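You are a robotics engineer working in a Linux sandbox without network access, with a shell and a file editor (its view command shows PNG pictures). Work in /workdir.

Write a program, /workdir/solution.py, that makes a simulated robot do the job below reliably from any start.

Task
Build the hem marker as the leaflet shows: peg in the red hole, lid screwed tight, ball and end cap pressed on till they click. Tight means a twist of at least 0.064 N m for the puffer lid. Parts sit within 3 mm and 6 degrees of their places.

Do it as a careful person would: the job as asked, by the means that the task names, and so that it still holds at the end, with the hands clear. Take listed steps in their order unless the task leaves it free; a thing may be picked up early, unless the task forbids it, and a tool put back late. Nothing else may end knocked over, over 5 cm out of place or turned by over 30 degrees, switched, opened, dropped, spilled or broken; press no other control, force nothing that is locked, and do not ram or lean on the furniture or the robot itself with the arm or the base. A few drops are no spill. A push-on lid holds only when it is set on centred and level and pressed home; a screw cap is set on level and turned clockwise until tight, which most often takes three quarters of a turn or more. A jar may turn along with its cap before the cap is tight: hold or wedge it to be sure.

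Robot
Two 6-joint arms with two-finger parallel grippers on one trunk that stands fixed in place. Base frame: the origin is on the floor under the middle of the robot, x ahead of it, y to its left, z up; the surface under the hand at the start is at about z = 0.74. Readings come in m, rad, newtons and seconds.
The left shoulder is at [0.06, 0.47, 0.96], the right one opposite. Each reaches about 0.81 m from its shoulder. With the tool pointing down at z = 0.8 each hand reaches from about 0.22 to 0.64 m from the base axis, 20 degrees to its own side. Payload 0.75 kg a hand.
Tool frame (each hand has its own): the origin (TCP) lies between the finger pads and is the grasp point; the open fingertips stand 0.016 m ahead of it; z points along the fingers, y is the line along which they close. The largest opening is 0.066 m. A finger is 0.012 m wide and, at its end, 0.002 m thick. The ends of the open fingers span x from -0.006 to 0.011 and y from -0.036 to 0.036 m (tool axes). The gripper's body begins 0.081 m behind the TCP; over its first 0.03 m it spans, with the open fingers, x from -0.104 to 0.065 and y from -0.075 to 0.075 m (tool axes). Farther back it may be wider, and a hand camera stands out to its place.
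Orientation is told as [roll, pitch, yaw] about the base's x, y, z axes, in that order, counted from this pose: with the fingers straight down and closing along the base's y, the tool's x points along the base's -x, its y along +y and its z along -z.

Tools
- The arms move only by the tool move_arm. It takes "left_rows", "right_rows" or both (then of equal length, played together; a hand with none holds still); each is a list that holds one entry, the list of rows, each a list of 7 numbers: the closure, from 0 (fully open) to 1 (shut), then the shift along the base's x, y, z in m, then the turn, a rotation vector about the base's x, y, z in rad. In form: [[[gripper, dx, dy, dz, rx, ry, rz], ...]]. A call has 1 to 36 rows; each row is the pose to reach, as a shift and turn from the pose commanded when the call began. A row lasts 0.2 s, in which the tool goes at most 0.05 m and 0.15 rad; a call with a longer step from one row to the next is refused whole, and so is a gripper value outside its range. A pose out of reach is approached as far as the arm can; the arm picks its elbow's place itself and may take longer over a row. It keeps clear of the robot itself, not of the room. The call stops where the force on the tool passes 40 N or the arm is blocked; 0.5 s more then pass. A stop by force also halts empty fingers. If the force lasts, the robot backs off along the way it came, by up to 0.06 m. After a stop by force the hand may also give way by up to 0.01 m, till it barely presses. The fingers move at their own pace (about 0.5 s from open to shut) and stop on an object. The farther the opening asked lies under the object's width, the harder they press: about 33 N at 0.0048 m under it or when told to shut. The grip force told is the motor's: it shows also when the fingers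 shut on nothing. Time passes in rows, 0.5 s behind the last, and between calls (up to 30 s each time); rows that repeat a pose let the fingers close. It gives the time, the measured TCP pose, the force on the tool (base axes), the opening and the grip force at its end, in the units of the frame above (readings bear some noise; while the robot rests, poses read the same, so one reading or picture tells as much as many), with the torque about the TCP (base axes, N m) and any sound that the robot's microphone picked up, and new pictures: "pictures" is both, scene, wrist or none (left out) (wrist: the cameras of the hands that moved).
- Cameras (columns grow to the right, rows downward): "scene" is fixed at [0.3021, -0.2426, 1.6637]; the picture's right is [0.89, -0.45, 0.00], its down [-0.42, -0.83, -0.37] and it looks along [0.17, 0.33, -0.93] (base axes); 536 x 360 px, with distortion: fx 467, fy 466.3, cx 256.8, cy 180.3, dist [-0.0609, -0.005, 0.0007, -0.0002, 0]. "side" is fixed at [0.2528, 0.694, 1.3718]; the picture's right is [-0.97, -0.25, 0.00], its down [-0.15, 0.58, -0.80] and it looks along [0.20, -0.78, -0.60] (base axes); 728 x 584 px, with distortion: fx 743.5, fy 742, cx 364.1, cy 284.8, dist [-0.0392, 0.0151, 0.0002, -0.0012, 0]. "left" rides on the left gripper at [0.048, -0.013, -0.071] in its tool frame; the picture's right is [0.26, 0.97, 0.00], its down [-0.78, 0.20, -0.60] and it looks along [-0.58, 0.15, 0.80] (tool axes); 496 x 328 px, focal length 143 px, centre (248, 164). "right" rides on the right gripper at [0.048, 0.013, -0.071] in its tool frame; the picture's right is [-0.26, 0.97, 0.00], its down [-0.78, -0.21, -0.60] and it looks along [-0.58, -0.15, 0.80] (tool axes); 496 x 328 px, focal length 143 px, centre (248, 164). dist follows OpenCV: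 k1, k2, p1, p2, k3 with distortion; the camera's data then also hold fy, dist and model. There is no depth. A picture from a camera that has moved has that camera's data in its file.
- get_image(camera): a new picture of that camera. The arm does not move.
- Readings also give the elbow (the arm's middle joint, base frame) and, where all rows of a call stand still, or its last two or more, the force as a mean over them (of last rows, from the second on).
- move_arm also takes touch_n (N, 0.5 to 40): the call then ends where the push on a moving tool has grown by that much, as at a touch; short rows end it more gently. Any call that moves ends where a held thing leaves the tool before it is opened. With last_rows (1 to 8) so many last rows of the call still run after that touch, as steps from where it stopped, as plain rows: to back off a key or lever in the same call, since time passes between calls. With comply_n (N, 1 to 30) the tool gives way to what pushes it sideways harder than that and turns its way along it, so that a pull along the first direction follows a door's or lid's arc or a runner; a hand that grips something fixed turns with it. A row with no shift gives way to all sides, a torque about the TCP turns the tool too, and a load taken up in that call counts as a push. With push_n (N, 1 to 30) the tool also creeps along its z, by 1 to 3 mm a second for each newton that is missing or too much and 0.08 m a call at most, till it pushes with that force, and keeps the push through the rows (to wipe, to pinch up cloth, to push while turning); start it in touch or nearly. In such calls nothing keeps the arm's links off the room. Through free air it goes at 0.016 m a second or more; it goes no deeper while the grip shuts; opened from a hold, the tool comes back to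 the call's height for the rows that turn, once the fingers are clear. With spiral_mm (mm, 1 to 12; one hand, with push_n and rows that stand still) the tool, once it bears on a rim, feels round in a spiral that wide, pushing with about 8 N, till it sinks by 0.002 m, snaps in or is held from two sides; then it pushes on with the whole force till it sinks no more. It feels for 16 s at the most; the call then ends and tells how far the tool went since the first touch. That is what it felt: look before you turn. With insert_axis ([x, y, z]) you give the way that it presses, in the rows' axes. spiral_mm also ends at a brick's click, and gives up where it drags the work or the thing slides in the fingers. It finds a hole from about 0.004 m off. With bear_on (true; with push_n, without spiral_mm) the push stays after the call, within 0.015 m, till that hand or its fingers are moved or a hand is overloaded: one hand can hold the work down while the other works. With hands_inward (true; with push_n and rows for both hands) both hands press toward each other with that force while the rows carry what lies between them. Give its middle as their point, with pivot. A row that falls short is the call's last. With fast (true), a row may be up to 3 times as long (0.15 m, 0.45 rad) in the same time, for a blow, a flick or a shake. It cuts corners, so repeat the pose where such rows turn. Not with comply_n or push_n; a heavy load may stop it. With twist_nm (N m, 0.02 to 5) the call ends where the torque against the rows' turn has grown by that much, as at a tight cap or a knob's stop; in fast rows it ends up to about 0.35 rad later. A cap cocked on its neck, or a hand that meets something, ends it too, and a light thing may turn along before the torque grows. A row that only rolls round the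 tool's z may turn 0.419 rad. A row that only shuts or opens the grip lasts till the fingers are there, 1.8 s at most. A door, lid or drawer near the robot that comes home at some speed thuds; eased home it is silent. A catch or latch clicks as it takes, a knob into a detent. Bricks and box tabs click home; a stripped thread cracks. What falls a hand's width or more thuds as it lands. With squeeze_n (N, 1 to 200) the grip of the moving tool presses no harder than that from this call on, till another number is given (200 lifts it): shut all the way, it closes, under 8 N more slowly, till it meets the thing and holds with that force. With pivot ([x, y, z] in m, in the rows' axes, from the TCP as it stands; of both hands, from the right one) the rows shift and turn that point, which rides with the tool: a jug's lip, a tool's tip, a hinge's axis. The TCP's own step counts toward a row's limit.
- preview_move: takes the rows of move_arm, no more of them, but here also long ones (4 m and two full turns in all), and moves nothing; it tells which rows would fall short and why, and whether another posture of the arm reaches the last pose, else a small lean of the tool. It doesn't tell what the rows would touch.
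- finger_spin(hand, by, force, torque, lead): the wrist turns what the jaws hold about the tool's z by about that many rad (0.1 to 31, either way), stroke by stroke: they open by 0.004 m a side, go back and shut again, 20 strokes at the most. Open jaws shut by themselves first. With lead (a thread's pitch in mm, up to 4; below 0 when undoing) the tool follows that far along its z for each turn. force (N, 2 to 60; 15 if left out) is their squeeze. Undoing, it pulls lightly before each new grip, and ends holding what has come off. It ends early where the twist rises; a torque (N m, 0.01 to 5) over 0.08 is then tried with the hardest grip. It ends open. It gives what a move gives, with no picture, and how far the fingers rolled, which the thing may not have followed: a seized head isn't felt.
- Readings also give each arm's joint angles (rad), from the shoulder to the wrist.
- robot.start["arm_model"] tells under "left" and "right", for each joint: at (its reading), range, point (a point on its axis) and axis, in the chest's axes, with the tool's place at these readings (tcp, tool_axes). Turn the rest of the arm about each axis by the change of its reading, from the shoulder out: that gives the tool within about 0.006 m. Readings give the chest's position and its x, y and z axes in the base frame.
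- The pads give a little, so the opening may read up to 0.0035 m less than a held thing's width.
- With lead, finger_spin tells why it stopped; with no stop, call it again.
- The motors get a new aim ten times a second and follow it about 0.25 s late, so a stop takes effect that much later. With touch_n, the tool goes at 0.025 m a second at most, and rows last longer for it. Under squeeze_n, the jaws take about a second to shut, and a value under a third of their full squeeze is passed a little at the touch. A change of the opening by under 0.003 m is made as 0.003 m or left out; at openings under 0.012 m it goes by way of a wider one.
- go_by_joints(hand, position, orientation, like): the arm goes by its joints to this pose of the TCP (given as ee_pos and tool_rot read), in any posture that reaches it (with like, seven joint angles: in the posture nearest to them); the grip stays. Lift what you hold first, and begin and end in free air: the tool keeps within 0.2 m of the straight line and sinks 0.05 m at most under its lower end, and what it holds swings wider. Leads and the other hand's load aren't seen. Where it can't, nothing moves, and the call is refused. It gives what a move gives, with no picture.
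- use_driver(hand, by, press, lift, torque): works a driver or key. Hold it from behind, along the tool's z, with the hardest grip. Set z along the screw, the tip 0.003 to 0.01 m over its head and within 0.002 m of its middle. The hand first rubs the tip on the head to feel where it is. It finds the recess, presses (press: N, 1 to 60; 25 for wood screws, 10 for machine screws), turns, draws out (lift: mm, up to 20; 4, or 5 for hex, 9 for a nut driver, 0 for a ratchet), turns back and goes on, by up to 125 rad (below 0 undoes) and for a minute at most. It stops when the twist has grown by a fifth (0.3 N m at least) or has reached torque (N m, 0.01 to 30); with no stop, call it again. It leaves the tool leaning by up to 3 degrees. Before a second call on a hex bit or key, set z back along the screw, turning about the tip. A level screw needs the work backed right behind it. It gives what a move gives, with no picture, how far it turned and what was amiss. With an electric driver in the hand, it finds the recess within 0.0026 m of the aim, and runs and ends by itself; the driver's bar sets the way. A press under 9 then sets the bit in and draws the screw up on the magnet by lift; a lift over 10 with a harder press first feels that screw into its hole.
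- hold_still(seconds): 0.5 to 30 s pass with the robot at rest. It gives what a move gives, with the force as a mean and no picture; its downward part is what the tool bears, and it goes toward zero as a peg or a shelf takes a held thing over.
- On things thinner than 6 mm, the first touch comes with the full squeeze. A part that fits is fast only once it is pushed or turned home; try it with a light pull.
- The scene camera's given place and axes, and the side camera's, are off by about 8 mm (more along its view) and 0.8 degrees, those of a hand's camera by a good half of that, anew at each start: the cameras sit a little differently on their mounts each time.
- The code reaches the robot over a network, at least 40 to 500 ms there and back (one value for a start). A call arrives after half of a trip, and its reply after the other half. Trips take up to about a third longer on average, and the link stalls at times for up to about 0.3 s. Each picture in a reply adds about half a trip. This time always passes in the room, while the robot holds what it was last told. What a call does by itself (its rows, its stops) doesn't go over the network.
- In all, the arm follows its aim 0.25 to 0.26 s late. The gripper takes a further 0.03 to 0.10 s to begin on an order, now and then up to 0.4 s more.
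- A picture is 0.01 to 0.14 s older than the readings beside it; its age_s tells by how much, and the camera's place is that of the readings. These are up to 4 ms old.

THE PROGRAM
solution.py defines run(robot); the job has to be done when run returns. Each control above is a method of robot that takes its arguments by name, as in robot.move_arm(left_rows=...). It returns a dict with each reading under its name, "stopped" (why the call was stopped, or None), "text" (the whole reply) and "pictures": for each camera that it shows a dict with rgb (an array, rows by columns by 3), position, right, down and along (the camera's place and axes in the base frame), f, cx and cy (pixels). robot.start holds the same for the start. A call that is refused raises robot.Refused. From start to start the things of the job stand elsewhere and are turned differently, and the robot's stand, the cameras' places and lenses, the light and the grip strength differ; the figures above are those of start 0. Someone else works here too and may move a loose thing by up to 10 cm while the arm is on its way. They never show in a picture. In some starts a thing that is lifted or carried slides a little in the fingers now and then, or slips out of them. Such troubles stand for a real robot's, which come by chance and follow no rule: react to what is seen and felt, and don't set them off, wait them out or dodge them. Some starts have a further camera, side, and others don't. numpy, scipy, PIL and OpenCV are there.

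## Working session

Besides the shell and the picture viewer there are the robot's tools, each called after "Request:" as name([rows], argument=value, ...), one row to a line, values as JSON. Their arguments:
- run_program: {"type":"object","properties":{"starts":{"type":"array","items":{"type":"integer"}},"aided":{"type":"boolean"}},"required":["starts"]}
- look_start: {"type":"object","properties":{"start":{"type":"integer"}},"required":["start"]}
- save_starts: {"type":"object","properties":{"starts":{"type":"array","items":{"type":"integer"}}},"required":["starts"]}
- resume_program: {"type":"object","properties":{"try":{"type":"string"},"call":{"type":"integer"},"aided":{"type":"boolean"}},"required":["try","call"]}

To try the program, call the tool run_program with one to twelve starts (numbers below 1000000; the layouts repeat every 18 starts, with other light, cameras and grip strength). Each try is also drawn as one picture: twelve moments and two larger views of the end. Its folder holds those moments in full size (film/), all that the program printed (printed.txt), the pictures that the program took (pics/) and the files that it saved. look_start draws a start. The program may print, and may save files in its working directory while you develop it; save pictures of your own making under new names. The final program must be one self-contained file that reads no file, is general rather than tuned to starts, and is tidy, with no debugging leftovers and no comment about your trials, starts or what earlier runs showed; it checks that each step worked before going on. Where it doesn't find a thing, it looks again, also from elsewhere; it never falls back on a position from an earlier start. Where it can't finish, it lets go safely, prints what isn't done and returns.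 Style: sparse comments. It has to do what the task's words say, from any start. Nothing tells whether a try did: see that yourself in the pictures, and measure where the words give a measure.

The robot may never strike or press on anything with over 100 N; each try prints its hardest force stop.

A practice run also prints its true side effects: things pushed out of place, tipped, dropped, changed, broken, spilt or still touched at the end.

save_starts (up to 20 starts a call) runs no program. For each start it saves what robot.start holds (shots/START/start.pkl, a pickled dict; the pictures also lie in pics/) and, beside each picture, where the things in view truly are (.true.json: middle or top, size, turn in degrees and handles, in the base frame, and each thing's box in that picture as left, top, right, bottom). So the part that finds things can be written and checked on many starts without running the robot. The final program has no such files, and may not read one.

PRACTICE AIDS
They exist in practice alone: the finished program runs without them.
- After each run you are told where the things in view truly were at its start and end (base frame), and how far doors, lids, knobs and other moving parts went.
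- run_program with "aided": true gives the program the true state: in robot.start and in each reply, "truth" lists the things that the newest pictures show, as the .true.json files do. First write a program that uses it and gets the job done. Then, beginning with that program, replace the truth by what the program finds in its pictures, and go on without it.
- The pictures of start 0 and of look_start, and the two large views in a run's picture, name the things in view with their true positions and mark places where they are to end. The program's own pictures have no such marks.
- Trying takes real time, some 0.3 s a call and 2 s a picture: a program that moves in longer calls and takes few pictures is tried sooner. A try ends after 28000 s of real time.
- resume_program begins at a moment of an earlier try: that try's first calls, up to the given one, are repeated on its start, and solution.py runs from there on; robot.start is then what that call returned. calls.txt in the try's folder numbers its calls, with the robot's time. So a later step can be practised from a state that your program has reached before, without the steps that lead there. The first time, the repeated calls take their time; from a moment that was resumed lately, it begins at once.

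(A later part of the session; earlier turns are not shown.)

```bash
cd /workdir; cat src/i_choices.py src/g_planning.py
```

```text
# ---------------------------------------------------------------- choosing grasps and places

REGRASP = 2.5
NOTCH = 15 * DEG
SETTINGS = {'rule': [-EY], 'peg': [EZ, -EX], 'ball': [EZ, (-1, 0, 0.35)]}


class Mate:
    """A part's place on its host, how deep it goes from where its tip enters, and its play there."""

    def __init__(self, name, host, home, depth, play, tip=0, drop=0, clicks=False):
        self.name, self.host, self.home, self.play, self.clicks = name, host, home, play, clicks
        self.depth, self.drop, self.tip, self.way = depth * MM, drop * MM, EZ * tip * MM, EZ if tip else -EZ

    def pose(self, out):
        return self.home @ frame(-self.way * out)


MATES = [Mate('rule', 'foot', at(-20, 0, 5.2), 33.8, ((0.2, 0.2, 0.4), (0.7, 0.7, 0.8), 17)),
         Mate('peg', 'rule', at(0, -23.9, 74.1) @ about(0, -np.pi / 2), 24.2, ((0.3, 0.3, 1.2), 2, 24), tip=42.3),
         Mate('slider', 'rule', at(0, 0, 78.1), 112.2, ((0.2, 0.2, 0.7), (0.8, 1.3, 1), 20)),
         Mate('puffer', 'slider', at(58.1, 0, 3.2), 16.1, ((0.3, 0.3, 0.4), (0.7, 0.7, 1.3), 3)),
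         Mate('cartridge', 'puffer', at(0, 0, 8), 35.4, ((0.5, 0.5, 0.6), 1.2, 20), drop=7),
         Mate('lid', 'puffer', at(0, 0, 34.8), 8.6, ((0.2, 0.2, 0.6), 0.7, 5), drop=4.5),
         Mate('ball', 'lid', at(0, 0, 20.2), 7.8, ((0.2, 0.2, 1), 1, 5), clicks=True),
         Mate('cap', 'rule', at(0, 0, 191), 7, ((0.2, 0.2, 1), 1, 5), clicks=True)]


def opening(width):
    return np.minimum(width + 14 * MM, FULL_WIDTH)


def tools_of(grasps):
    return np.array([g.T for g in grasps]), np.array([g.width for g in grasps]), np.array([g.cost for g in grasps])


class Planner(Workshop):
    def pick_costs(self, arm, part, poses, grasps):
        """The cost of taking up or setting down a part, for each pose and grasp."""
        local, width, extra = tools_of(grasps)
        G = poses[..., None, :, :] @ local
        slant = np.abs(G[..., 2, 1])
        level = slant < 0.2 + 0.65 * part.kind.slants.max()
        cost, G = np.full(level.shape, np.inf), G[level]
        ways = np.stack([G, G @ at(0, 0, -45), G @ at(0, 0, -20), shifted(G, EZ * 0.03)], 1)
        cost[level] = self.room(without=[part]).judge(arm, ways, np.broadcast_to(opening(width), level.shape)[level][:, None])
        return cost + extra + slant

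    def fit_costs(self, arm, mate, grasps):
        """The cost of fitting a part, for each turn about its axis and grasp; and the turns."""
        part, host = self.parts[mate.name], self.parts[mate.host].world()
        local, width, extra = tools_of(grasps)
        spins = about(2, -np.arange(0, 2 * np.pi - 0.01, NOTCH if part.kind.round else 7))
        G = spins[:, None] @ local
        last = host @ mate.pose(mate.drop)
        ways = [last @ G, last @ G @ at(0, 0, -40), host @ mate.pose(mate.depth + 0.02) @ G, host @ mate.pose(mate.depth / 2 + mate.drop) @ G]
        cost = self.room(without=[part]).judge(arm, np.stack(ways, 2), (width + 9 * MM)[:, None])
        lean = np.arccos(np.clip(local[:, :3, 2] @ mate.way, -1, 1))
        return cost + extra + np.where([g.fits for g in grasps], 0.4 * lean, np.inf), spins

    def choose_stroke(self, grasps):
        """The cost, arm and grasp for turning the lid, the turn to start from and the stroke's span."""
        lid, (local, width, extra) = self.parts['lid'], tools_of(grasps)
        G = lid.world() @ about(2, -NOTCH * np.arange(24))[:, None] @ local
        lean, options = np.arccos(np.clip(-local[:, 2, 2], -1, 1)), []
        for arm in self.arms:
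            cost = self.room(without=[lid]).judge(arm, np.stack([G, G @ at(0, 0, -40), shifted(G, -EZ * 4 * MM)], 2), (width + 10 * MM)[:, None])
            angles = arm.hand.solve(G)[0]
            cost = np.where(np.abs(np.roll(angles, -1, 0) - angles).max(-1) < 0.8, cost + extra + lean, np.inf)
            worst = np.maximum.accumulate([np.roll(cost, -k, 0) for k in range(9)])
            total = worst + np.array([np.inf] * 2 + [6 / k - 0.6 for k in range(2, 9)])[:, None, None]
            span, start, g = np.unravel_index(total.argmin(), total.shape)
            options.append((total.min(), arm, grasps[g], -start * NOTCH, span * NOTCH))
        return min(options, key=lambda option: option[0])

    def leeway(self, part, poses):
        """How far a part stays from other things and from the table's edge, for poses in which it lies alike."""
        ground, taken = self.ground, np.zeros(self.ground.top.shape, np.uint8)
        for bulk, T in self.room(without=[part]).bulks:
            cv2.fillConvexPoly(taken, cv2.convexHull(ground.cells(apply(T, bulk.corners))[:, ::-1].astype(np.int32)), 1)
        free = np.minimum(distance_transform_edt(taken == 0) * ground.CELL, ground.inset - 0.012)
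        skin = part.kind.skin[np.unique(np.floor(apply(poses[0], part.kind.skin)[:, :2] / 0.02), axis=0, return_index=True)[1]]
        corners = part.kind.bulk.corners[ConvexHull(apply(poses[0], part.kind.bulk.corners)[:, :2]).vertices]
        points = np.vstack([skin] + [corners + (np.roll(corners, 1, 0) - corners) * t for t in np.arange(4) / 4])
        return np.concatenate([ground.lookup(free, points @ T[:, :3, :3].swapaxes(1, 2) + T[:, None, :3, 3]).min(1)
                               for T in np.array_split(poses, len(poses) // 2000 + 1)])

    def places(self, part):
        """Where a part might be put: groups of poses that look alike, and what speaks against each."""
        kind, rng, found = part.kind, np.random.default_rng(0), []
        for rest in map(kind.rest, SETTINGS.get(part.name, [EZ])):
            poses = about(2, rng.uniform(0, 2 * np.pi, 3000)) @ shifted(rest, -apply(rest, kind.bulk.centre) * (1, 1, 0))
            poses = shifted(poses, rng.normal((0.42, 0, 0), (0.08, 0.15, 0), (3000, 3)))
            room = self.leeway(part, poses)
            use = np.nonzero(room > 0.012)[0][:max(12000 // (len(kind.alike(rest)) * len(kind.grasps)), 14)]
            if len(use):
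                found.append((np.array([kind.alike(T) for T in poses[use]]), ramp(room[use], 0.03, 0.012) + ramp(kind.steadiness(rest), 0.5, 0.1)))
        return found

    def prospects(self, part, fits):
        """The places with the cost of going on from each, and the cost of finishing by each arm and grasp."""
        places = self.places(part)
        if not places:
            return [], fits
        handle = {arm: np.vstack([self.pick_costs(arm, part, groups, part.kind.grasps).min(1) for groups, _ in places]) for arm in self.arms}
        for _ in range(3):
            value = REGRASP + np.concatenate([cost for _, cost in places]) + np.min([(handle[arm] + fits[arm]).min(1) for arm in self.arms], axis=0)
            fits = {arm: np.minimum(fits[arm], (handle[arm] + value[:, None]).min(0)) for arm in self.arms}
        return list(zip([groups for groups, _ in places], np.split(value, np.cumsum([len(cost) for _, cost in places])))), fits

    def finishing(self, mate):
        return {arm: self.fit_costs(arm, mate, self.parts[mate.name].kind.grasps)[0].min(0) for arm in self.arms}

    def choose_pick(self, mate):
        """The cheapest arm, pose and grasp with which to begin bringing a part to its place."""
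        part = self.parts[mate.name]
        poses = part.kind.alike(part.world())
        picks, fits = {arm: self.pick_costs(arm, part, poses, part.kind.grasps) for arm in self.arms}, self.finishing(mate)
        if min((picks[arm] + fits[arm]).min() for arm in self.arms) > REGRASP + 1.5:
            fits = self.prospects(part, fits)[1]
        arm = min(self.arms, key=lambda arm: (picks[arm] + fits[arm]).min())
        total = picks[arm] + fits[arm]
        k, g = np.unravel_index(total.argmin(), total.shape)
        return total.min(), arm, poses[k], part.kind.grasps[g]

    def choose_place(self, arm, mate):
        """The cost of going on by way of the table with what an arm holds, and the place for that."""
        options = [(np.inf, None)]
        for groups, value in self.prospects(arm.held, self.finishing(mate))[0]:
            total = self.pick_costs(arm, arm.held, groups, [arm.hold()])[..., 0] + np.minimum(value, 50)[:, None]
            options.append((total.min(), groups[np.unravel_index(total.argmin(), total.shape)]))
        return min(options, key=lambda option: option[0])

    def outlook(self, site, mates):
        """Roughly the cost of the remaining steps with the foot standing at a site."""
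        memory, total = self.belief.memory(), 0.0
        self.parts['foot'].put(site)
        for mate in mates:
            part = self.parts[mate.name]
            if part.known and not part.parent:
                ups = np.vstack([part.kind.alike(part.kind.rest(up))[:, 2, :3] for up in SETTINGS.get(part.name, [EZ])])
                grasps = [g for g in part.kind.grasps if ((ups @ g.T[:3, 2] < -0.45) & (np.abs(ups @ g.T[:3, 1]) < 0.2)).any()][::3]
                picks = np.array([self.pick_costs(arm, part, part.kind.alike(part.world(), 9), grasps).min(0) for arm in self.arms])
                fits = np.array([self.fit_costs(arm, mate, grasps)[0].min(0) for arm in self.arms])
                total += min((picks + fits).min(), picks.min() + fits.min() + REGRASP + 1, 25)
            part.parent, part.T, part.known = self.parts[mate.host], mate.home, True
            if part.name == 'lid':
                total += min(self.choose_stroke(part.kind.grasps[::2])[0], 25)
        self.belief.recall(memory)
        return total

    def drags(self, poses):
        """The cost of dragging the foot between poses in one go, and the arm and grasp for each."""
        foot, xy, yaw = self.parts['foot'], poses[:, :2, 3], np.arctan2(poses[:, 1, 0], poses[:, 0, 0])
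        riders = Room(self.ground, [(p.kind.bulk, p.world()) for p in self.parts.values() if p is not foot and p.rides_on(foot)])
        grasps = [g for g in foot.kind.grasps if g.cost < 0.1 and all(
            (riders.beside(apply(foot.world() @ g.T @ at(0, 0, -back), hand_points(width))) - HAND_MARGIN).min() > 3 * MM
            for back, width in ((0, g.width), (0, g.width + 0.02), (25, g.width + 0.02), (45, g.width + 0.02)))]
        handle = np.hstack([self.pick_costs(arm, foot, poses, grasps) for arm in self.arms]) if grasps else np.full((len(poses), 1), np.inf)
        i, j = np.nonzero(np.triu((norm(xy[:, None] - xy) < 0.09) & (np.abs(wrap(yaw[:, None] - yaw)) < 70 * DEG), 1))
        t = np.arange(1, 6)[:, None] / 6
        between = about(2, yaw[i] + t * wrap(yaw[j] - yaw[i]))
        between[..., :3, 3] = poses[i, :3, 3] + t[..., None] * (poses[j, :3, 3] - poses[i, :3, 3])
        room = self.leeway(foot, np.vstack([poses[:1], between.reshape(-1, 4, 4)]))
        least, effort = room[1:].reshape(5, -1).min(0), np.maximum(handle[i], handle[j])
        cost, means = np.full((2, len(poses), len(poses)), np.inf)
        cost[i, j] = cost[j, i] = np.where(least >= min(room[0], 7 * MM), 1.5 + 0.5 * effort.min(1) + ramp(least, 0.016, 0.007), np.inf)
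        means[i, j] = means[j, i] = effort.argmin(1)
        return cost, lambda a, b: (self.arms[int(means[a, b]) // len(grasps)], grasps[int(means[a, b]) % len(grasps)])

    def choose_drag(self, mates, site=None):
        """Where the foot had best stand, and the arm, grasp and goal of the first drag on the way there, if any."""
        foot, rng = self.parts['foot'], np.random.default_rng(0)
        poses = shifted(about(2, rng.uniform(0, 2 * np.pi, 9000)), foot.world()[:3, 3] + rng.normal(size=(9000, 3)) * rng.uniform(0.01, 0.12, (9000, 1)) * (1, 1, 0))
        poses = poses[self.leeway(foot, poses) > 0.011]
        poses = poses[np.sort(np.unique(np.floor(poses[:, :2, [0, 3]].reshape(-1, 4) / (0.25, 0.025, 0.25, 0.025)), axis=0, return_index=True)[1])]
        poses = np.array([foot.world(), foot.world() if site is None else site, *poses[:450]])
        cost, means = self.drags(poses)
        total, before = dijkstra(cost, indices=0, return_predecessors=True)
        best = 1
        if site is None or np.isinf(total[1]):
            yaw, cup = np.arctan2(poses[:, 1, 0], poses[:, 0, 0]), poses[:, :3] @ (0.038, 0, 0, 1)
            guess = 0.4 * total + np.min([5 * ramp(norm((cup - arm.kinematics.shoulder)[:, :2]), 0.59, 0.69) + 5 * ramp(np.abs(wrap(yaw - mid * DEG)), 0.3, 1.6)
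                                          for arm, mid in zip(self.arms, (-180, -105))], axis=0)
            guess += sum(1.5 * ramp(norm((cup - part.centre())[:, :2]), 0.13, 0.06) for part in self.loose() if part is not foot)
            options, guess[:2] = [(self.outlook(poses[0], mates), 0)], np.inf
            while len(options) < 8 and np.isfinite(guess).any():
                k = guess.argmin()
                options.append((1 + 0.7 * total[k] + self.outlook(poses[k], mates), k))
                guess[norm(poses[:, :3, 3] - poses[k, :3, 3]) / 0.05 + np.abs(wrap(yaw - yaw[k])) / 0.5 < 1] = np.inf
            best = min(options)[1]
        first = best
        while before[first] > 0:
            first = before[first]
        return poses[best], (*means(0, first), poses[first]) if best else None

    def choose_lookout(self, arm, mate, spin):
        """A pose from which the other hand best sees how a held part stands to its host."""
        eye, part, host, memory = self.other(arm), arm.held, self.parts[mate.host], self.belief.memory()
        tools = [host.world() @ mate.pose(out) @ spin @ inv(part.T) for out in (mate.depth + 2 * MM, mate.depth + 0.02, mate.drop)]
        angles = arm.hand.solve(np.array(tools + [tools[-1] @ at(0, 0, -40)]))[0]
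        site = apply(host.world() @ mate.pose(mate.depth), mate.tip)
        room = Room(self.ground, self.room().bulks + [bulk for q in angles for bulk in arm.bulks(q)])
        yaw, lean, roll = self.rng.uniform((-np.pi, 0, -np.pi), (np.pi, 1.7, np.pi), (3000, 3)).T
        aside = about(2, np.zeros(3000))
        aside[:, :3, 3] = -self.rng.uniform((-0.06, -0.03, 0.02), (0.055, 0.03, 0.1), (3000, 3))
        poses = frame(site) @ about(2, yaw) @ about(1, -lean) @ frame(R=DOWN) @ about(2, roll) @ aside
        stances, strain = eye.strain(poses)
        poses, stances, strain = (v[strain < 1.2] for v in (poses, stances, strain))
        free = room.clearance(eye, stances, FULL_WIDTH) > 12 * MM
        arm.hand.arrive(arm.hand.reading(angles[0]))
        for node in (part, host):
            node.loosen(node.play(1.5, 1.5))
        start, options = self.belief.memory(), [(np.inf, None)]
        for T, q, cost in list(zip(poses[free], stances[free], strain[free]))[:45]:
            eye.hand.arrive(eye.hand.reading(q))
            outlines = [o for a in self.arms for o in Sight(self.lenses[a.side], a.camera, self.bodies(a.camera)).outlines(only=(part, host))]
            for outline in outlines:
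                outline.trust = outline.weight * np.where(outline.rim, 1, 0.3)
            G = part.twist(site) - host.twist(site)
            cover = self.belief.settle(outlines, [9] * len(outlines), np.zeros(len(self.belief.cover)))
            options.append((np.log(np.diag(G @ cover @ G.T) @ (1, 1, 1, 3e-4, 3e-4, 3e-4)) + 0.3 * cost, T))
            self.belief.recall(start)
        self.belief.recall(memory)
        return min(options, key=lambda option: option[0])[1]


# ---------------------------------------------------------------- planning

class Ground:
    """The tables seen from above: where the green top lies, and how high unknown things beside it may stand."""
    CELL, CORNER = 4 * MM, np.array([0.0, -0.9])
    GRID = np.dstack([*(np.mgrid[0:250, 0:450] * CELL + CORNER[:, None, None]), np.full((250, 450), TABLE)])

    def __init__(self, view):
        self.green, self.bare = np.zeros((2,) + self.GRID.shape[:2], bool)
        self.add(view)

    def seen(self, view, image, height=0.0):
        Xc = apply(inv(view.camera.world()), self.GRID + EZ * height)
        uv = view.pixels(Xc)
        return sample(image, uv) * (view.inside(uv, 2) & (Xc[..., 2] > 0.03))

    def add(self, view):
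        def patches(colour):
            return cv2.morphologyEx((self.seen(view, view.like(colour)) > 0.5).astype(np.uint8), cv2.MORPH_OPEN, np.ones((5, 5)))

        _, label, stats, _ = cv2.connectedComponentsWithStats(patches('table') | self.green)
        if len(stats) < 2:
            raise Trouble('the green table is not in view')
        self.green = label == 1 + np.argmax(stats[1:, cv2.CC_STAT_AREA])
        self.bare |= cv2.erode(patches('wood'), np.ones((3, 3))) > 0
        self.top = cv2.fillConvexPoly(np.zeros(label.shape, np.uint8), cv2.convexHull(cv2.findNonZero(self.green.astype(np.uint8))), 1) > 0
        self.inset = distance_transform_edt(self.top) * self.CELL
        x, y = self.GRID[..., 0], self.GRID[..., 1]
        unknown = (y < y[self.top].min()) & (x > x[self.top].min() - 0.03) & ~self.bare
        self.height = TABLE - 2.5 * MM + np.clip(3 * distance_transform_edt(unknown) * self.CELL - 0.02, 0, 0.125)
        self.height[(x < 0.17) & (np.abs(y) < 0.7)] = 0.88
        self.height[x > 0.78] = 1.3

    def cells(self, X):
        return ((X[..., :2] - self.CORNER) / self.CELL + 0.5).astype(int)

    def lookup(self, grid, X):
        cells = self.cells(X)
        return grid.take(np.ravel_multi_index((cells[..., 0], cells[..., 1]), grid.shape, mode='clip'))


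class Room:
    """What an arm has to keep clear of."""

    def __init__(self, ground, bulks):
        self.ground, self.bulks = ground, bulks

    def distance(self, X):
        return np.minimum(X[..., 2] - self.ground.lookup(self.ground.height, X), self.beside(X))

    def beside(self, X):
        flat = X.reshape(-1, 3)
        room = np.full(len(flat), 0.05)
        for bulk, T in self.bulks:
            corners = apply(T, bulk.corners)
            lo, hi = corners.min(0) - bulk.pad, corners.max(0) + bulk.pad
            near = np.nonzero((flat[:, 2] < hi[2]) & (flat[:, 2] > lo[2]))[0]
            for k in (1, 0):
                value = flat[near, k]
                near = near[(value > lo[k]) & (value < hi[k])]
            room[near] = np.minimum(room[near], bulk.distance(apply(inv(T), flat[near])))
        return room.reshape(X.shape[:-1])

    def clearance(self, arm, angles, width, load=None):
        """For each set of angles, how far the hand, its load and the forearm stay from everything."""
        points, margin, out = hand_points(0), HAND_MARGIN, []
        spread = np.r_[np.zeros(len(PALM_SKIN)), np.repeat([0.5, -0.5], len(FINGER_SKIN))]
        if load is not None:
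            points, margin, spread = np.vstack([points, load]), *(np.pad(v, (0, len(load))) for v in (margin, spread))
        margin, width = np.r_[margin, np.full(len(FOREARM_SKIN), 0.01)], np.broadcast_to(width, len(angles))
        for k in range(0, len(angles), 200):
            links = arm.hand.links(angles[k:k + 200]).swapaxes(-1, -2)
            local = points + np.multiply.outer(width[k:k + 200], np.outer(spread, EY))
            X = np.hstack([P @ links[:, j, :3, :3] + links[:, j, 3:, :3] for P, j in ((local, 6), (FOREARM_SKIN, 2))])
            out.append((self.distance(X) - margin).min(1))
        return np.concatenate(out + [np.zeros(0)])

    def judge(self, arm, ways, widths, load=None):
        """The cost of short ways of the tool (..., poses, 4, 4), by reach and by room; widths are per pose."""
        angles, cost = arm.strain(ways)
        steady = (np.abs(np.diff(angles, axis=-2)) < 1.3).all((-1, -2))
        cost = np.where(steady, (cost.max(-1) + cost[..., 0]) / 2, np.inf)
        widths, least = np.broadcast_to(widths, angles.shape[:-1]), np.full(cost.shape, np.inf)
        for k in range(ways.shape[-3]):
            alive = np.isfinite(cost) & (least > 3 * MM)
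            least[alive] = np.minimum(least[alive], self.clearance(arm, angles[alive, k], widths[alive, k], load))
        return np.where(least > 3 * MM, cost + 1.5 * ramp(least, 9 * MM, 3 * MM) ** 2, np.inf)

    def route(self, arm, goal, width):
        """Sets of angles that lead from where the arm is to the goal in straight, free steps."""
        load = apply(arm.held.T, arm.held.kind.skin) if arm.held else None
        ends, rng = np.array([arm.hand.angles, goal]), np.random.default_rng(0)
        tools, room = arm.hand.tool(ends), self.clearance(arm, ends, width, load)
        drawn, cost = arm.strain(np.array([shifted(T @ at(0, 0, -back), EZ * up * MM) for T in tools
                                           for back, up in ((50, 0), (0, 50), (50, 50), (0, 110), (90, 90))]))
        raised = [end - np.eye(6)[1] * lift for end in ends for lift in (0.12, 0.3, 0.5)]
        mixed = ends[0] + (ends[1] - ends[0]) * rng.uniform(0, 1, (30, 6)) + rng.uniform([-.4, -.7, 0, 0, 0, 0], [.4, 0, .6, 0, .3, 0], (30, 6))
        stops = np.vstack([drawn[np.isfinite(cost)], raised, mixed, arm.hand.solve(arm.home)[0]])
        stops = stops[(stops > arm.kinematics.limits[0] + 0.1).all(1) & (stops < arm.kinematics.limits[1] - 0.1).all(1) & (stops[:, 4] < 1.95)]
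        stops = np.vstack([ends, stops[self.clearance(arm, stops, width, load) > 10 * MM]])
        length = norm((stops[:, None] - stops) * (0.55, 0.55, 0.4, 0.2, 0.25, 0.11))
        weight, tried = length + 0.05, set()
        while True:
            total, before = dijkstra(weight, indices=0, return_predecessors=True)
            if np.isinf(total[1]):
                raise Trouble(f'no free way for the {arm.side} arm')
            chain = [1]
            while chain[0]:
                chain.insert(0, before[chain[0]])
            for i, j in [edge for edge in zip(chain, chain[1:]) if edge not in tried]:
                tried |= {(i, j), (j, i)}
                angles = np.linspace(stops[i], stops[j], int(length[i, j] / (10 * MM)) + 3)
                gone = norm(arm.hand.tool(angles)[:, None, :3, 3] - tools[:, :3, 3])
                if (self.clearance(arm, angles, width, load) < (room - 2.5 * MM + 0.12 * gone).min(1).clip(max=10 * MM)).any():
                    weight[i, j] = weight[j, i] = np.inf
                    break
            else:
                return stops[chain]
```

```bash
cd /workdir; cat src/j_skills.py src/k_fitting.py
```

```text
# ---------------------------------------------------------------- handling

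class Fitter(Planner):
    site = None

    def holder(self, part):
        return next((arm for arm in self.arms if arm.held is part), None)

    def take(self, arm, part, T, grasp):
        part.put(T)
        self.park(self.other(arm))
        self.travel(arm, T @ grasp.T @ at(0, 0, -45), min(grasp.width + 26 * MM, FULL_WIDTH))
        for back in (45, 18):
            if back < 45:
                self.glide(arm, part.world() @ grasp.T @ at(0, 0, -back), pace=0.3)
            self.look(arm.side)
            change = gap(T, part.world())
            if not part.known or norm(change[:3]) > 0.02 or norm(change[3:]) > 0.3:
                raise Trouble(f'the {part.name} is not where it was')
        arm.closure = 1 - opening(grasp.width) / FULL_WIDTH
        self.glide(arm, part.world() @ grasp.T, rest=2, free=False)
        self.grip(arm, 0, squeeze_n=200)
        if abs(arm.width + 1.5 * MM - grasp.width) > 4 * MM:
            self.withdraw(arm, opening(max(grasp.width, arm.width)))
            part.loosen(part.sliding(8, 15))
            grasp.cost += 0.4
            raise Trouble(f'the grip on the {part.name} missed')
        arm.held, arm.grasp, arm.source, part.seat = part, grasp, part.world(), None
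        part.attach(arm.hand)
        self.centre(arm)
        part.loosen(part.play((1.2, 0.4, 1.2), (1, 3, 1), arm.hand.T[:3, :3], apply(part.world(), grasp.point)), afresh=True)

    def pick(self, arm, part, T, grasp):
        self.take(arm, part, T, grasp)
        self.glide(arm, shifted(arm.hand.T, EZ * 0.03), pace=0.25)
        self.check_hold(arm)

    @staticmethod
    def centre(arm):
        """Moves the held part as the closing fingers do."""
        part, grasp = arm.held, arm.grasp
        point = apply(part.T, grasp.point)
        if not part.kind.round:
            part.T = turned(part.T, rotvec(swing(part.T[:3, :3] @ grasp.T[:3, 1], EY)), point)
        part.T = shifted(part.T, -EY * point[1])

    def check_hold(self, arm, *cameras):
        """Finds anew how the part sits in the fingers."""
        part, axes = arm.held, arm.hand.T[:3, :3]
        part.loosen(part.play((0.8, 0.15, 0.8), (0.3, 2, 0.3), axes, apply(part.world(), arm.grasp.point)))
        before = self.belief.memory()
        self.look(arm.side, *cameras)
        quality, after = self.seen(part)[0], self.belief.memory()
        if quality < 0.7:
            self.belief.recall(before)
            slide = part.play((10, 0.5, 10), (2, 35, 2), axes, arm.hand.T[:3, 3])
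            hunt(self.views, part, slide)
            part.loosen(slide / 5)
            self.refit()
            if self.seen(part)[0] < quality + 0.1:
                self.belief.recall(after)

    def withdraw(self, arm, width):
        self.grip(arm, width)
        self.glide(arm, arm.hand.T @ at(0, 0, -42), pace=0.25)

    def put(self, arm, T):
        part = arm.held
        self.park(self.other(arm))
        self.travel(arm, shifted(T, EZ * 0.03) @ inv(part.T))
        self.check_hold(arm)
        self.glide(arm, shifted(T, -EZ * MM) @ inv(part.T), rest=2, free=False)
        self.leave(arm)

    def drag(self, arm, grasp, T):
        foot = self.parts['foot']
        self.take(arm, foot, foot.world(), grasp)
        goal = T @ inv(foot.T)
        self.glide(arm, goal, pace=0.3, free=False)
        miss = offset(arm.hand.T, goal)
        if norm(miss[:2]) > 4 * MM or abs(miss[5]) > 3 * DEG:
            self.glide(arm, shifted(turned(goal, EZ * miss[5], goal[:3, 3]), miss[:3] * (1, 1, 0)), free=False)
        self.glide(arm, arm.hand.T, free=False)
        self.leave(arm)

    def site_foot(self, mates):
        """Drags the foot to where the remaining steps can be reached."""
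        foot, site = self.parts['foot'], None
        for _ in range(7):
            site, drag = self.choose_drag(mates, site)
            if drag:
                self.drag(*drag)
            miss = gap(site, foot.world())
            if norm(miss[:3]) < 0.012 and norm(miss[3:]) < 8 * DEG:
                break
        self.site = foot.world()

    def leave(self, arm):
        """Lets go of a part that touches the table."""
        part = arm.held
        self.let_go(arm)
        T = part.world()
        rest = part.kind.rest(T[2, :3] if not part.kind.round else (-np.hypot(*T[2, :2]), 0, T[2, 2]))
        up = rest[2, :3] if not part.kind.round or abs(rest[2, 2]) > 0.99 else np.r_[unit(T[2, :2]) * -rest[2, 0], rest[2, 2]]
        part.put(part.kind.laid(turned(T, rotvec(swing(T[:3, :3] @ up, EZ)), part.centre())))
        part.loosen(part.sliding(3, 5), afresh=True)
        if part.kind.round and abs(rest[2, 2]) < 0.9:
            part.loosen(part.play(0, 4, pivot=apply(part.world(), part.kind.weight_centre)))
        part.lying = part.kind.rests[:1 if part.name == 'foot' else None]
        self.withdraw(arm, opening(arm.grasp.width))
        self.look(arm.side)

    def set_down(self, arm, mate):
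        part = arm.held
        if apply(part.world(), part.kind.bulk.corners)[:, 2].min() < TABLE + 4 * MM:
            return self.leave(arm)
        T = self.choose_place(arm, mate)[1]
        self.put(arm, arm.source if T is None else T)

    def bring(self, mate):
        """Takes a part to its place, or lays it down where it can be taken better."""
        part, foot = self.parts[mate.name], self.parts['foot']
        arm = self.holder(part)
        if not (arm and foot.known and foot.sure):
            self.overview()
            self.locate(foot)
        if not arm:
            if self.site is None or norm(gap(self.site, foot.world())[:3]) > 0.015:
                self.site_foot(MATES[MATES.index(mate):])
            self.locate(part)
            cost, arm, T, grasp = self.choose_pick(mate)
            if np.isinf(cost):
                self.site = None
                raise Trouble(f'no way to take the {part.name}')
            self.pick(arm, part, T, grasp)
        costs, spins = self.fit_costs(arm, mate, [arm.hold()])
        cost, T = self.choose_place(arm, mate) if costs.min() > REGRASP + 0.5 else (np.inf, None)
        if cost < costs.min():
            return self.put(arm, T)
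        if np.isinf(costs.min()):
            raise Trouble(f'no way on with the {part.name}')
        Fitting(self, arm, mate, spins[costs.argmin()]).carry_out()

    def press_on(self, mate):
        """Takes hold again of a part that stopped short of its place."""
        part = self.parts[mate.name]
        options = [(arm, *self.fit_costs(arm, mate, part.kind.grasps)) for arm in self.arms]
        arm, costs, spins = min(options, key=lambda option: option[1].min())
        if np.isinf(costs.min()):
            raise Trouble(f'no way to take hold of the {part.name} again')
        k, g = np.unravel_index(costs.argmin(), costs.shape)
        fitting = Fitting(self, arm, mate, spins[k])
        self.take(arm, part, fitting.host.world() @ mate.pose(fitting.out()) @ spins[k], part.kind.grasps[g])
        fitting.carry_out()

    def advance(self, mate):
        part = self.parts[mate.name]
        if part.parent is not self.parts[mate.host]:
            self.bring(mate)
        elif part.seat and part.name == 'lid':
            Screwing(self, mate).carry_out()
        else:
            self.press_on(mate)

    def build(self):
        self.survey()
        for mate in MATES:
            part, troubles = self.parts[mate.name], 0
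            for _ in range(12):
                if part.done:
                    break
                try:
                    if troubles > 1 and self.holder(part):
                        self.set_down(self.holder(part), mate)
                        troubles = 0
                    self.advance(mate)
                except Trouble as trouble:
                    print(trouble)
                    troubles += 1
            if not part.done:
                return

    def finish(self):
        undone = [mate for mate in MATES if not self.parts[mate.name].done]
        for arm in self.arms:
            with suppress(Trouble, self.robot.Refused):
                if arm.held:
                    self.set_down(arm, undone[0])
                self.park(arm)
        print('not done: ' + ', '.join(mate.name for mate in undone) if undone else 'the hem marker is built')


# ---------------------------------------------------------------- fitting

class Fitting:
    """Puts a held part into its place while the other hand watches."""

    def __init__(self, shop, arm, mate, spin):
        self.shop, self.arm, self.mate, self.spin = shop, arm, mate, spin
        self.part, self.host, self.eyes = shop.parts[mate.name], shop.parts[mate.host], []

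    def way(self):
        return (self.host.world() @ self.mate.home)[:3, :3] @ self.mate.way

    def tip(self):
        return apply(self.part.world(), self.mate.tip)

    def out(self):
        return (apply(self.host.world() @ self.mate.home, self.mate.tip) - self.tip()) @ self.way()

    def tool(self, out):
        return self.host.world() @ self.mate.pose(out) @ self.spin @ inv(self.part.T)

    def watch(self):
        foot = self.shop.parts['foot']
        foot.loosen(foot.sliding(0.3, 0.2))
        self.shop.check_hold(self.arm, *self.eyes)
        if not (self.host.placed() and foot.sure):
            raise Trouble(f'the {self.host.name} is not where it was')

    def feed(self, out, radius=0.0, force=0.0, rows=32, twist=0.0, **options):
        """Brings the part to a depth on its line, its tip circling and pushing as told."""
        arm, hand, now, k = self.arm, self.arm.hand, self.out(), np.arange(1, rows + 1)
        poses = [shifted(turned(blend(hand.T, self.tool(now), onto), self.way() * twist * along, self.tip()), self.way() * (now - out) * along)
                 for onto, along in zip(ramp(k, 0, 4), ease(rows))]
        phase = 0.8 * k + self.shop.rng.uniform(0, 2 * np.pi)
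        circle = np.c_[np.cos(phase), np.sin(phase)] @ self.part.world()[:3, :2].T * radius * np.sin(np.pi * k / rows)[:, None]
        aims = arm.aims_along(hand.follow(poses) + circle @ arm.sway(self.tip()).T)
        lead = np.outer(ramp(np.r_[0, k], 2, 6), arm.lead(force * self.way(), self.tip()))
        self.spin = self.spin @ about(2, -twist)
        return self.shop.play(arm, aims + lead, free=False, **options)

    def approach(self):
        shop, arm, depth, eye = self.shop, self.arm, self.mate.depth, self.shop.other(self.arm)
        shop.park(eye)
        shop.travel(arm, self.tool(depth + 0.02))
        self.watch()
        lookout = shop.choose_lookout(arm, self.mate, self.spin)
        if lookout is not None:
            shop.travel(eye, lookout, FULL_WIDTH)
            self.eyes = [eye.side]
            self.watch()

    def enter(self):
        depth = self.mate.depth
        for _ in range(4):
            self.shop.glide(self.arm, self.tool(depth + 5 * MM))
            self.watch()
            for radius, force in ((1.6, 1.0), (2.6, 1.5), (3.6, 2.0)):
                self.feed(min(depth - 0.5 * MM, self.out()), radius * MM, force)
                if self.entered():
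                    break
            self.watch()
            if self.entered():
                return
        self.shop.glide(self.arm, self.tool(depth + 0.02), free=False)
        raise Trouble(f'the {self.part.name} does not go in')

    def sink(self):
        goal, stalls = self.mate.drop, 0
        while self.out() > goal + 1.5 * MM and stalls < 3:
            before = self.out()
            self.feed(max(goal, before - 0.025), (0.6 + 0.5 * stalls) * MM, 1.0 + stalls, 20)
            self.watch()
            stalls += self.out() > before - 1.5 * MM

    def press(self):
        shop, arm = self.shop, self.arm
        shop.relax(arm)
        rest = arm.aim
        for force in range(6, 28, 3):
            if self.push(rest + arm.lead(force * self.way(), self.tip()))['stopped'] or self.part.clicked:
                break
        self.push(rest + arm.lead(3 * self.way(), self.tip()))
        shop.relax(arm)
        self.watch()

    def push(self, aim):
        return self.shop.play(self.arm, self.arm.eased([self.arm.aim, aim], 0.2), 3, False)

    def release(self):
        """Lets go, and sees whether the part has stayed and is home."""
        shop, arm, part, mate, left = self.shop, self.arm, self.part, self.mate, max(self.out(), 0)
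        rest = mate.drop * (part.name == 'lid')
        if arm.held:
            shop.relax(arm)
            shop.let_go(arm)
        shop.withdraw(arm, arm.grasp.width + 9 * MM)
        part.attach(self.host)
        part.known, part.T = True, mate.pose((left + rest) / 2) @ self.spin
        part.loosen(part.play(0.4, 1), afresh=True)
        part.loosen(part.play((0, 0, 1.5 + abs(left - rest) / 2 / MM), 0, part.world()[:3, :3]))
        shop.look(arm.side, *self.eyes)
        if shop.seen(part)[0] < 0.4:
            part.attach(None)
            part.known, part.lying = False, part.kind.rests
            raise Trouble(f'the {part.name} did not stay in its place')
        if self.out() > rest + 2.5 * MM or mate.clicks and not part.clicked:
            raise Trouble(f'the {part.name} is not home')
        part.seat, part.done = (mate.pose(rest) @ self.spin, *mate.play), part.name != 'lid'
        part.rattle(0.3)

    def entered(self):
        return self.out() < self.mate.depth - 2.5 * MM and norm(gap(self.tool(self.out()) @ self.part.T, self.part.world())[:3]) < 8 * MM

    def carry_out(self):
        try:
            if not self.entered():
                self.approach()
                self.enter()
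            self.sink()
            if self.mate.clicks and not self.part.clicked:
                self.press()
        except Trouble:
            if not self.entered():
                raise
        self.release()


class Screwing:
    """Turns the lid on its thread, stroke by stroke, with a grip that slips once the lid is tight."""
    PITCH, SQUEEZE, TWIST = 2.25 * MM, 13, 0.07

    def __init__(self, shop, mate):
        self.shop, self.mate, self.lid = shop, mate, shop.parts[mate.name]
        cost, self.arm, self.grasp, self.start, self.span = shop.choose_stroke(self.lid.kind.grasps)
        self.wide = self.grasp.width + 10 * MM
        if np.isinf(cost):
            raise Trouble('no way to turn the lid')

    def tool(self, angle):
        return self.lid.world() @ about(2, self.start - angle) @ self.grasp.T

    def angle(self):
        return self.span / 2 - gap(self.tool(self.span / 2) @ inv(self.grasp.T), self.arm.hand.T @ inv(self.grasp.T))[5]

    def out(self):
        return (self.lid.T - self.mate.home)[2, 3]

    def sweep(self, end, force=0.0, **options):
        if self.arm.adrift:
            self.shop.relax(self.arm)
        arm, begin = self.arm, self.angle()
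        rows, astray = int(abs(end - begin) / 0.09) + 3, gap(self.tool(begin), arm.hand.T)
        poses = [nudge(self.tool(begin + (end - begin) * along), astray * (1 - along)) for along in ease(rows)]
        lead = np.outer(ramp(np.arange(rows + 1), 0, 3), arm.lead(-force * EZ, self.lid.centre()))
        return self.shop.play(arm, arm.aims_along(arm.hand.follow(poses)) + lead, free=False, **options)

    def stroke(self):
        """Grips, turns and lets go; tells whether the twist stopped it."""
        shop, arm, lid = self.shop, self.arm, self.lid
        shop.glide(arm, self.tool(0), free=False)
        shop.grip(arm, 0, squeeze_n=self.SQUEEZE)
        held = abs(arm.width + MM - self.grasp.width) < 3 * MM
        stopped = held and self.sweep(self.span, 1.0, twist_nm=self.TWIST)['stopped']
        down = frame(-EZ * np.clip(self.PITCH * self.angle() / (2 * np.pi), 0, max(lid.seat[0][2, 3] - self.mate.home[2, 3], 0)))
        lid.T, lid.seat = down @ lid.T, (down @ lid.seat[0], *lid.seat[1:])
        shop.grip(arm, self.wide, squeeze_n=200)
        if not held:
            shop.withdraw(arm, self.wide)
            raise Trouble('the grip on the lid missed')
        return bool(stopped)

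    def carry_out(self):
        shop, arm, firm = self.shop, self.arm, 0
        shop.park(shop.other(arm))
        shop.travel(arm, self.tool(0) @ at(0, 0, -40), self.wide)
        shop.look(arm.side)
        shop.glide(arm, self.tool(0), free=False)
        for _ in range(int(6 * np.pi / self.span)):
            shop.look(arm.side)
            firm = firm + 1 if self.stroke() and self.out() < 1.2 * MM else 0
            if firm == 2:
                break
            self.sweep(0)
        shop.withdraw(arm, self.wide)
        if firm < 2:
            raise Trouble('the lid does not get tight')
        self.lid.done = True


def run(robot):
    shop = Fitter(robot)
    try:
        shop.build()
    except (Trouble, robot.Refused) as trouble:
        print(trouble)
    shop.finish()
```

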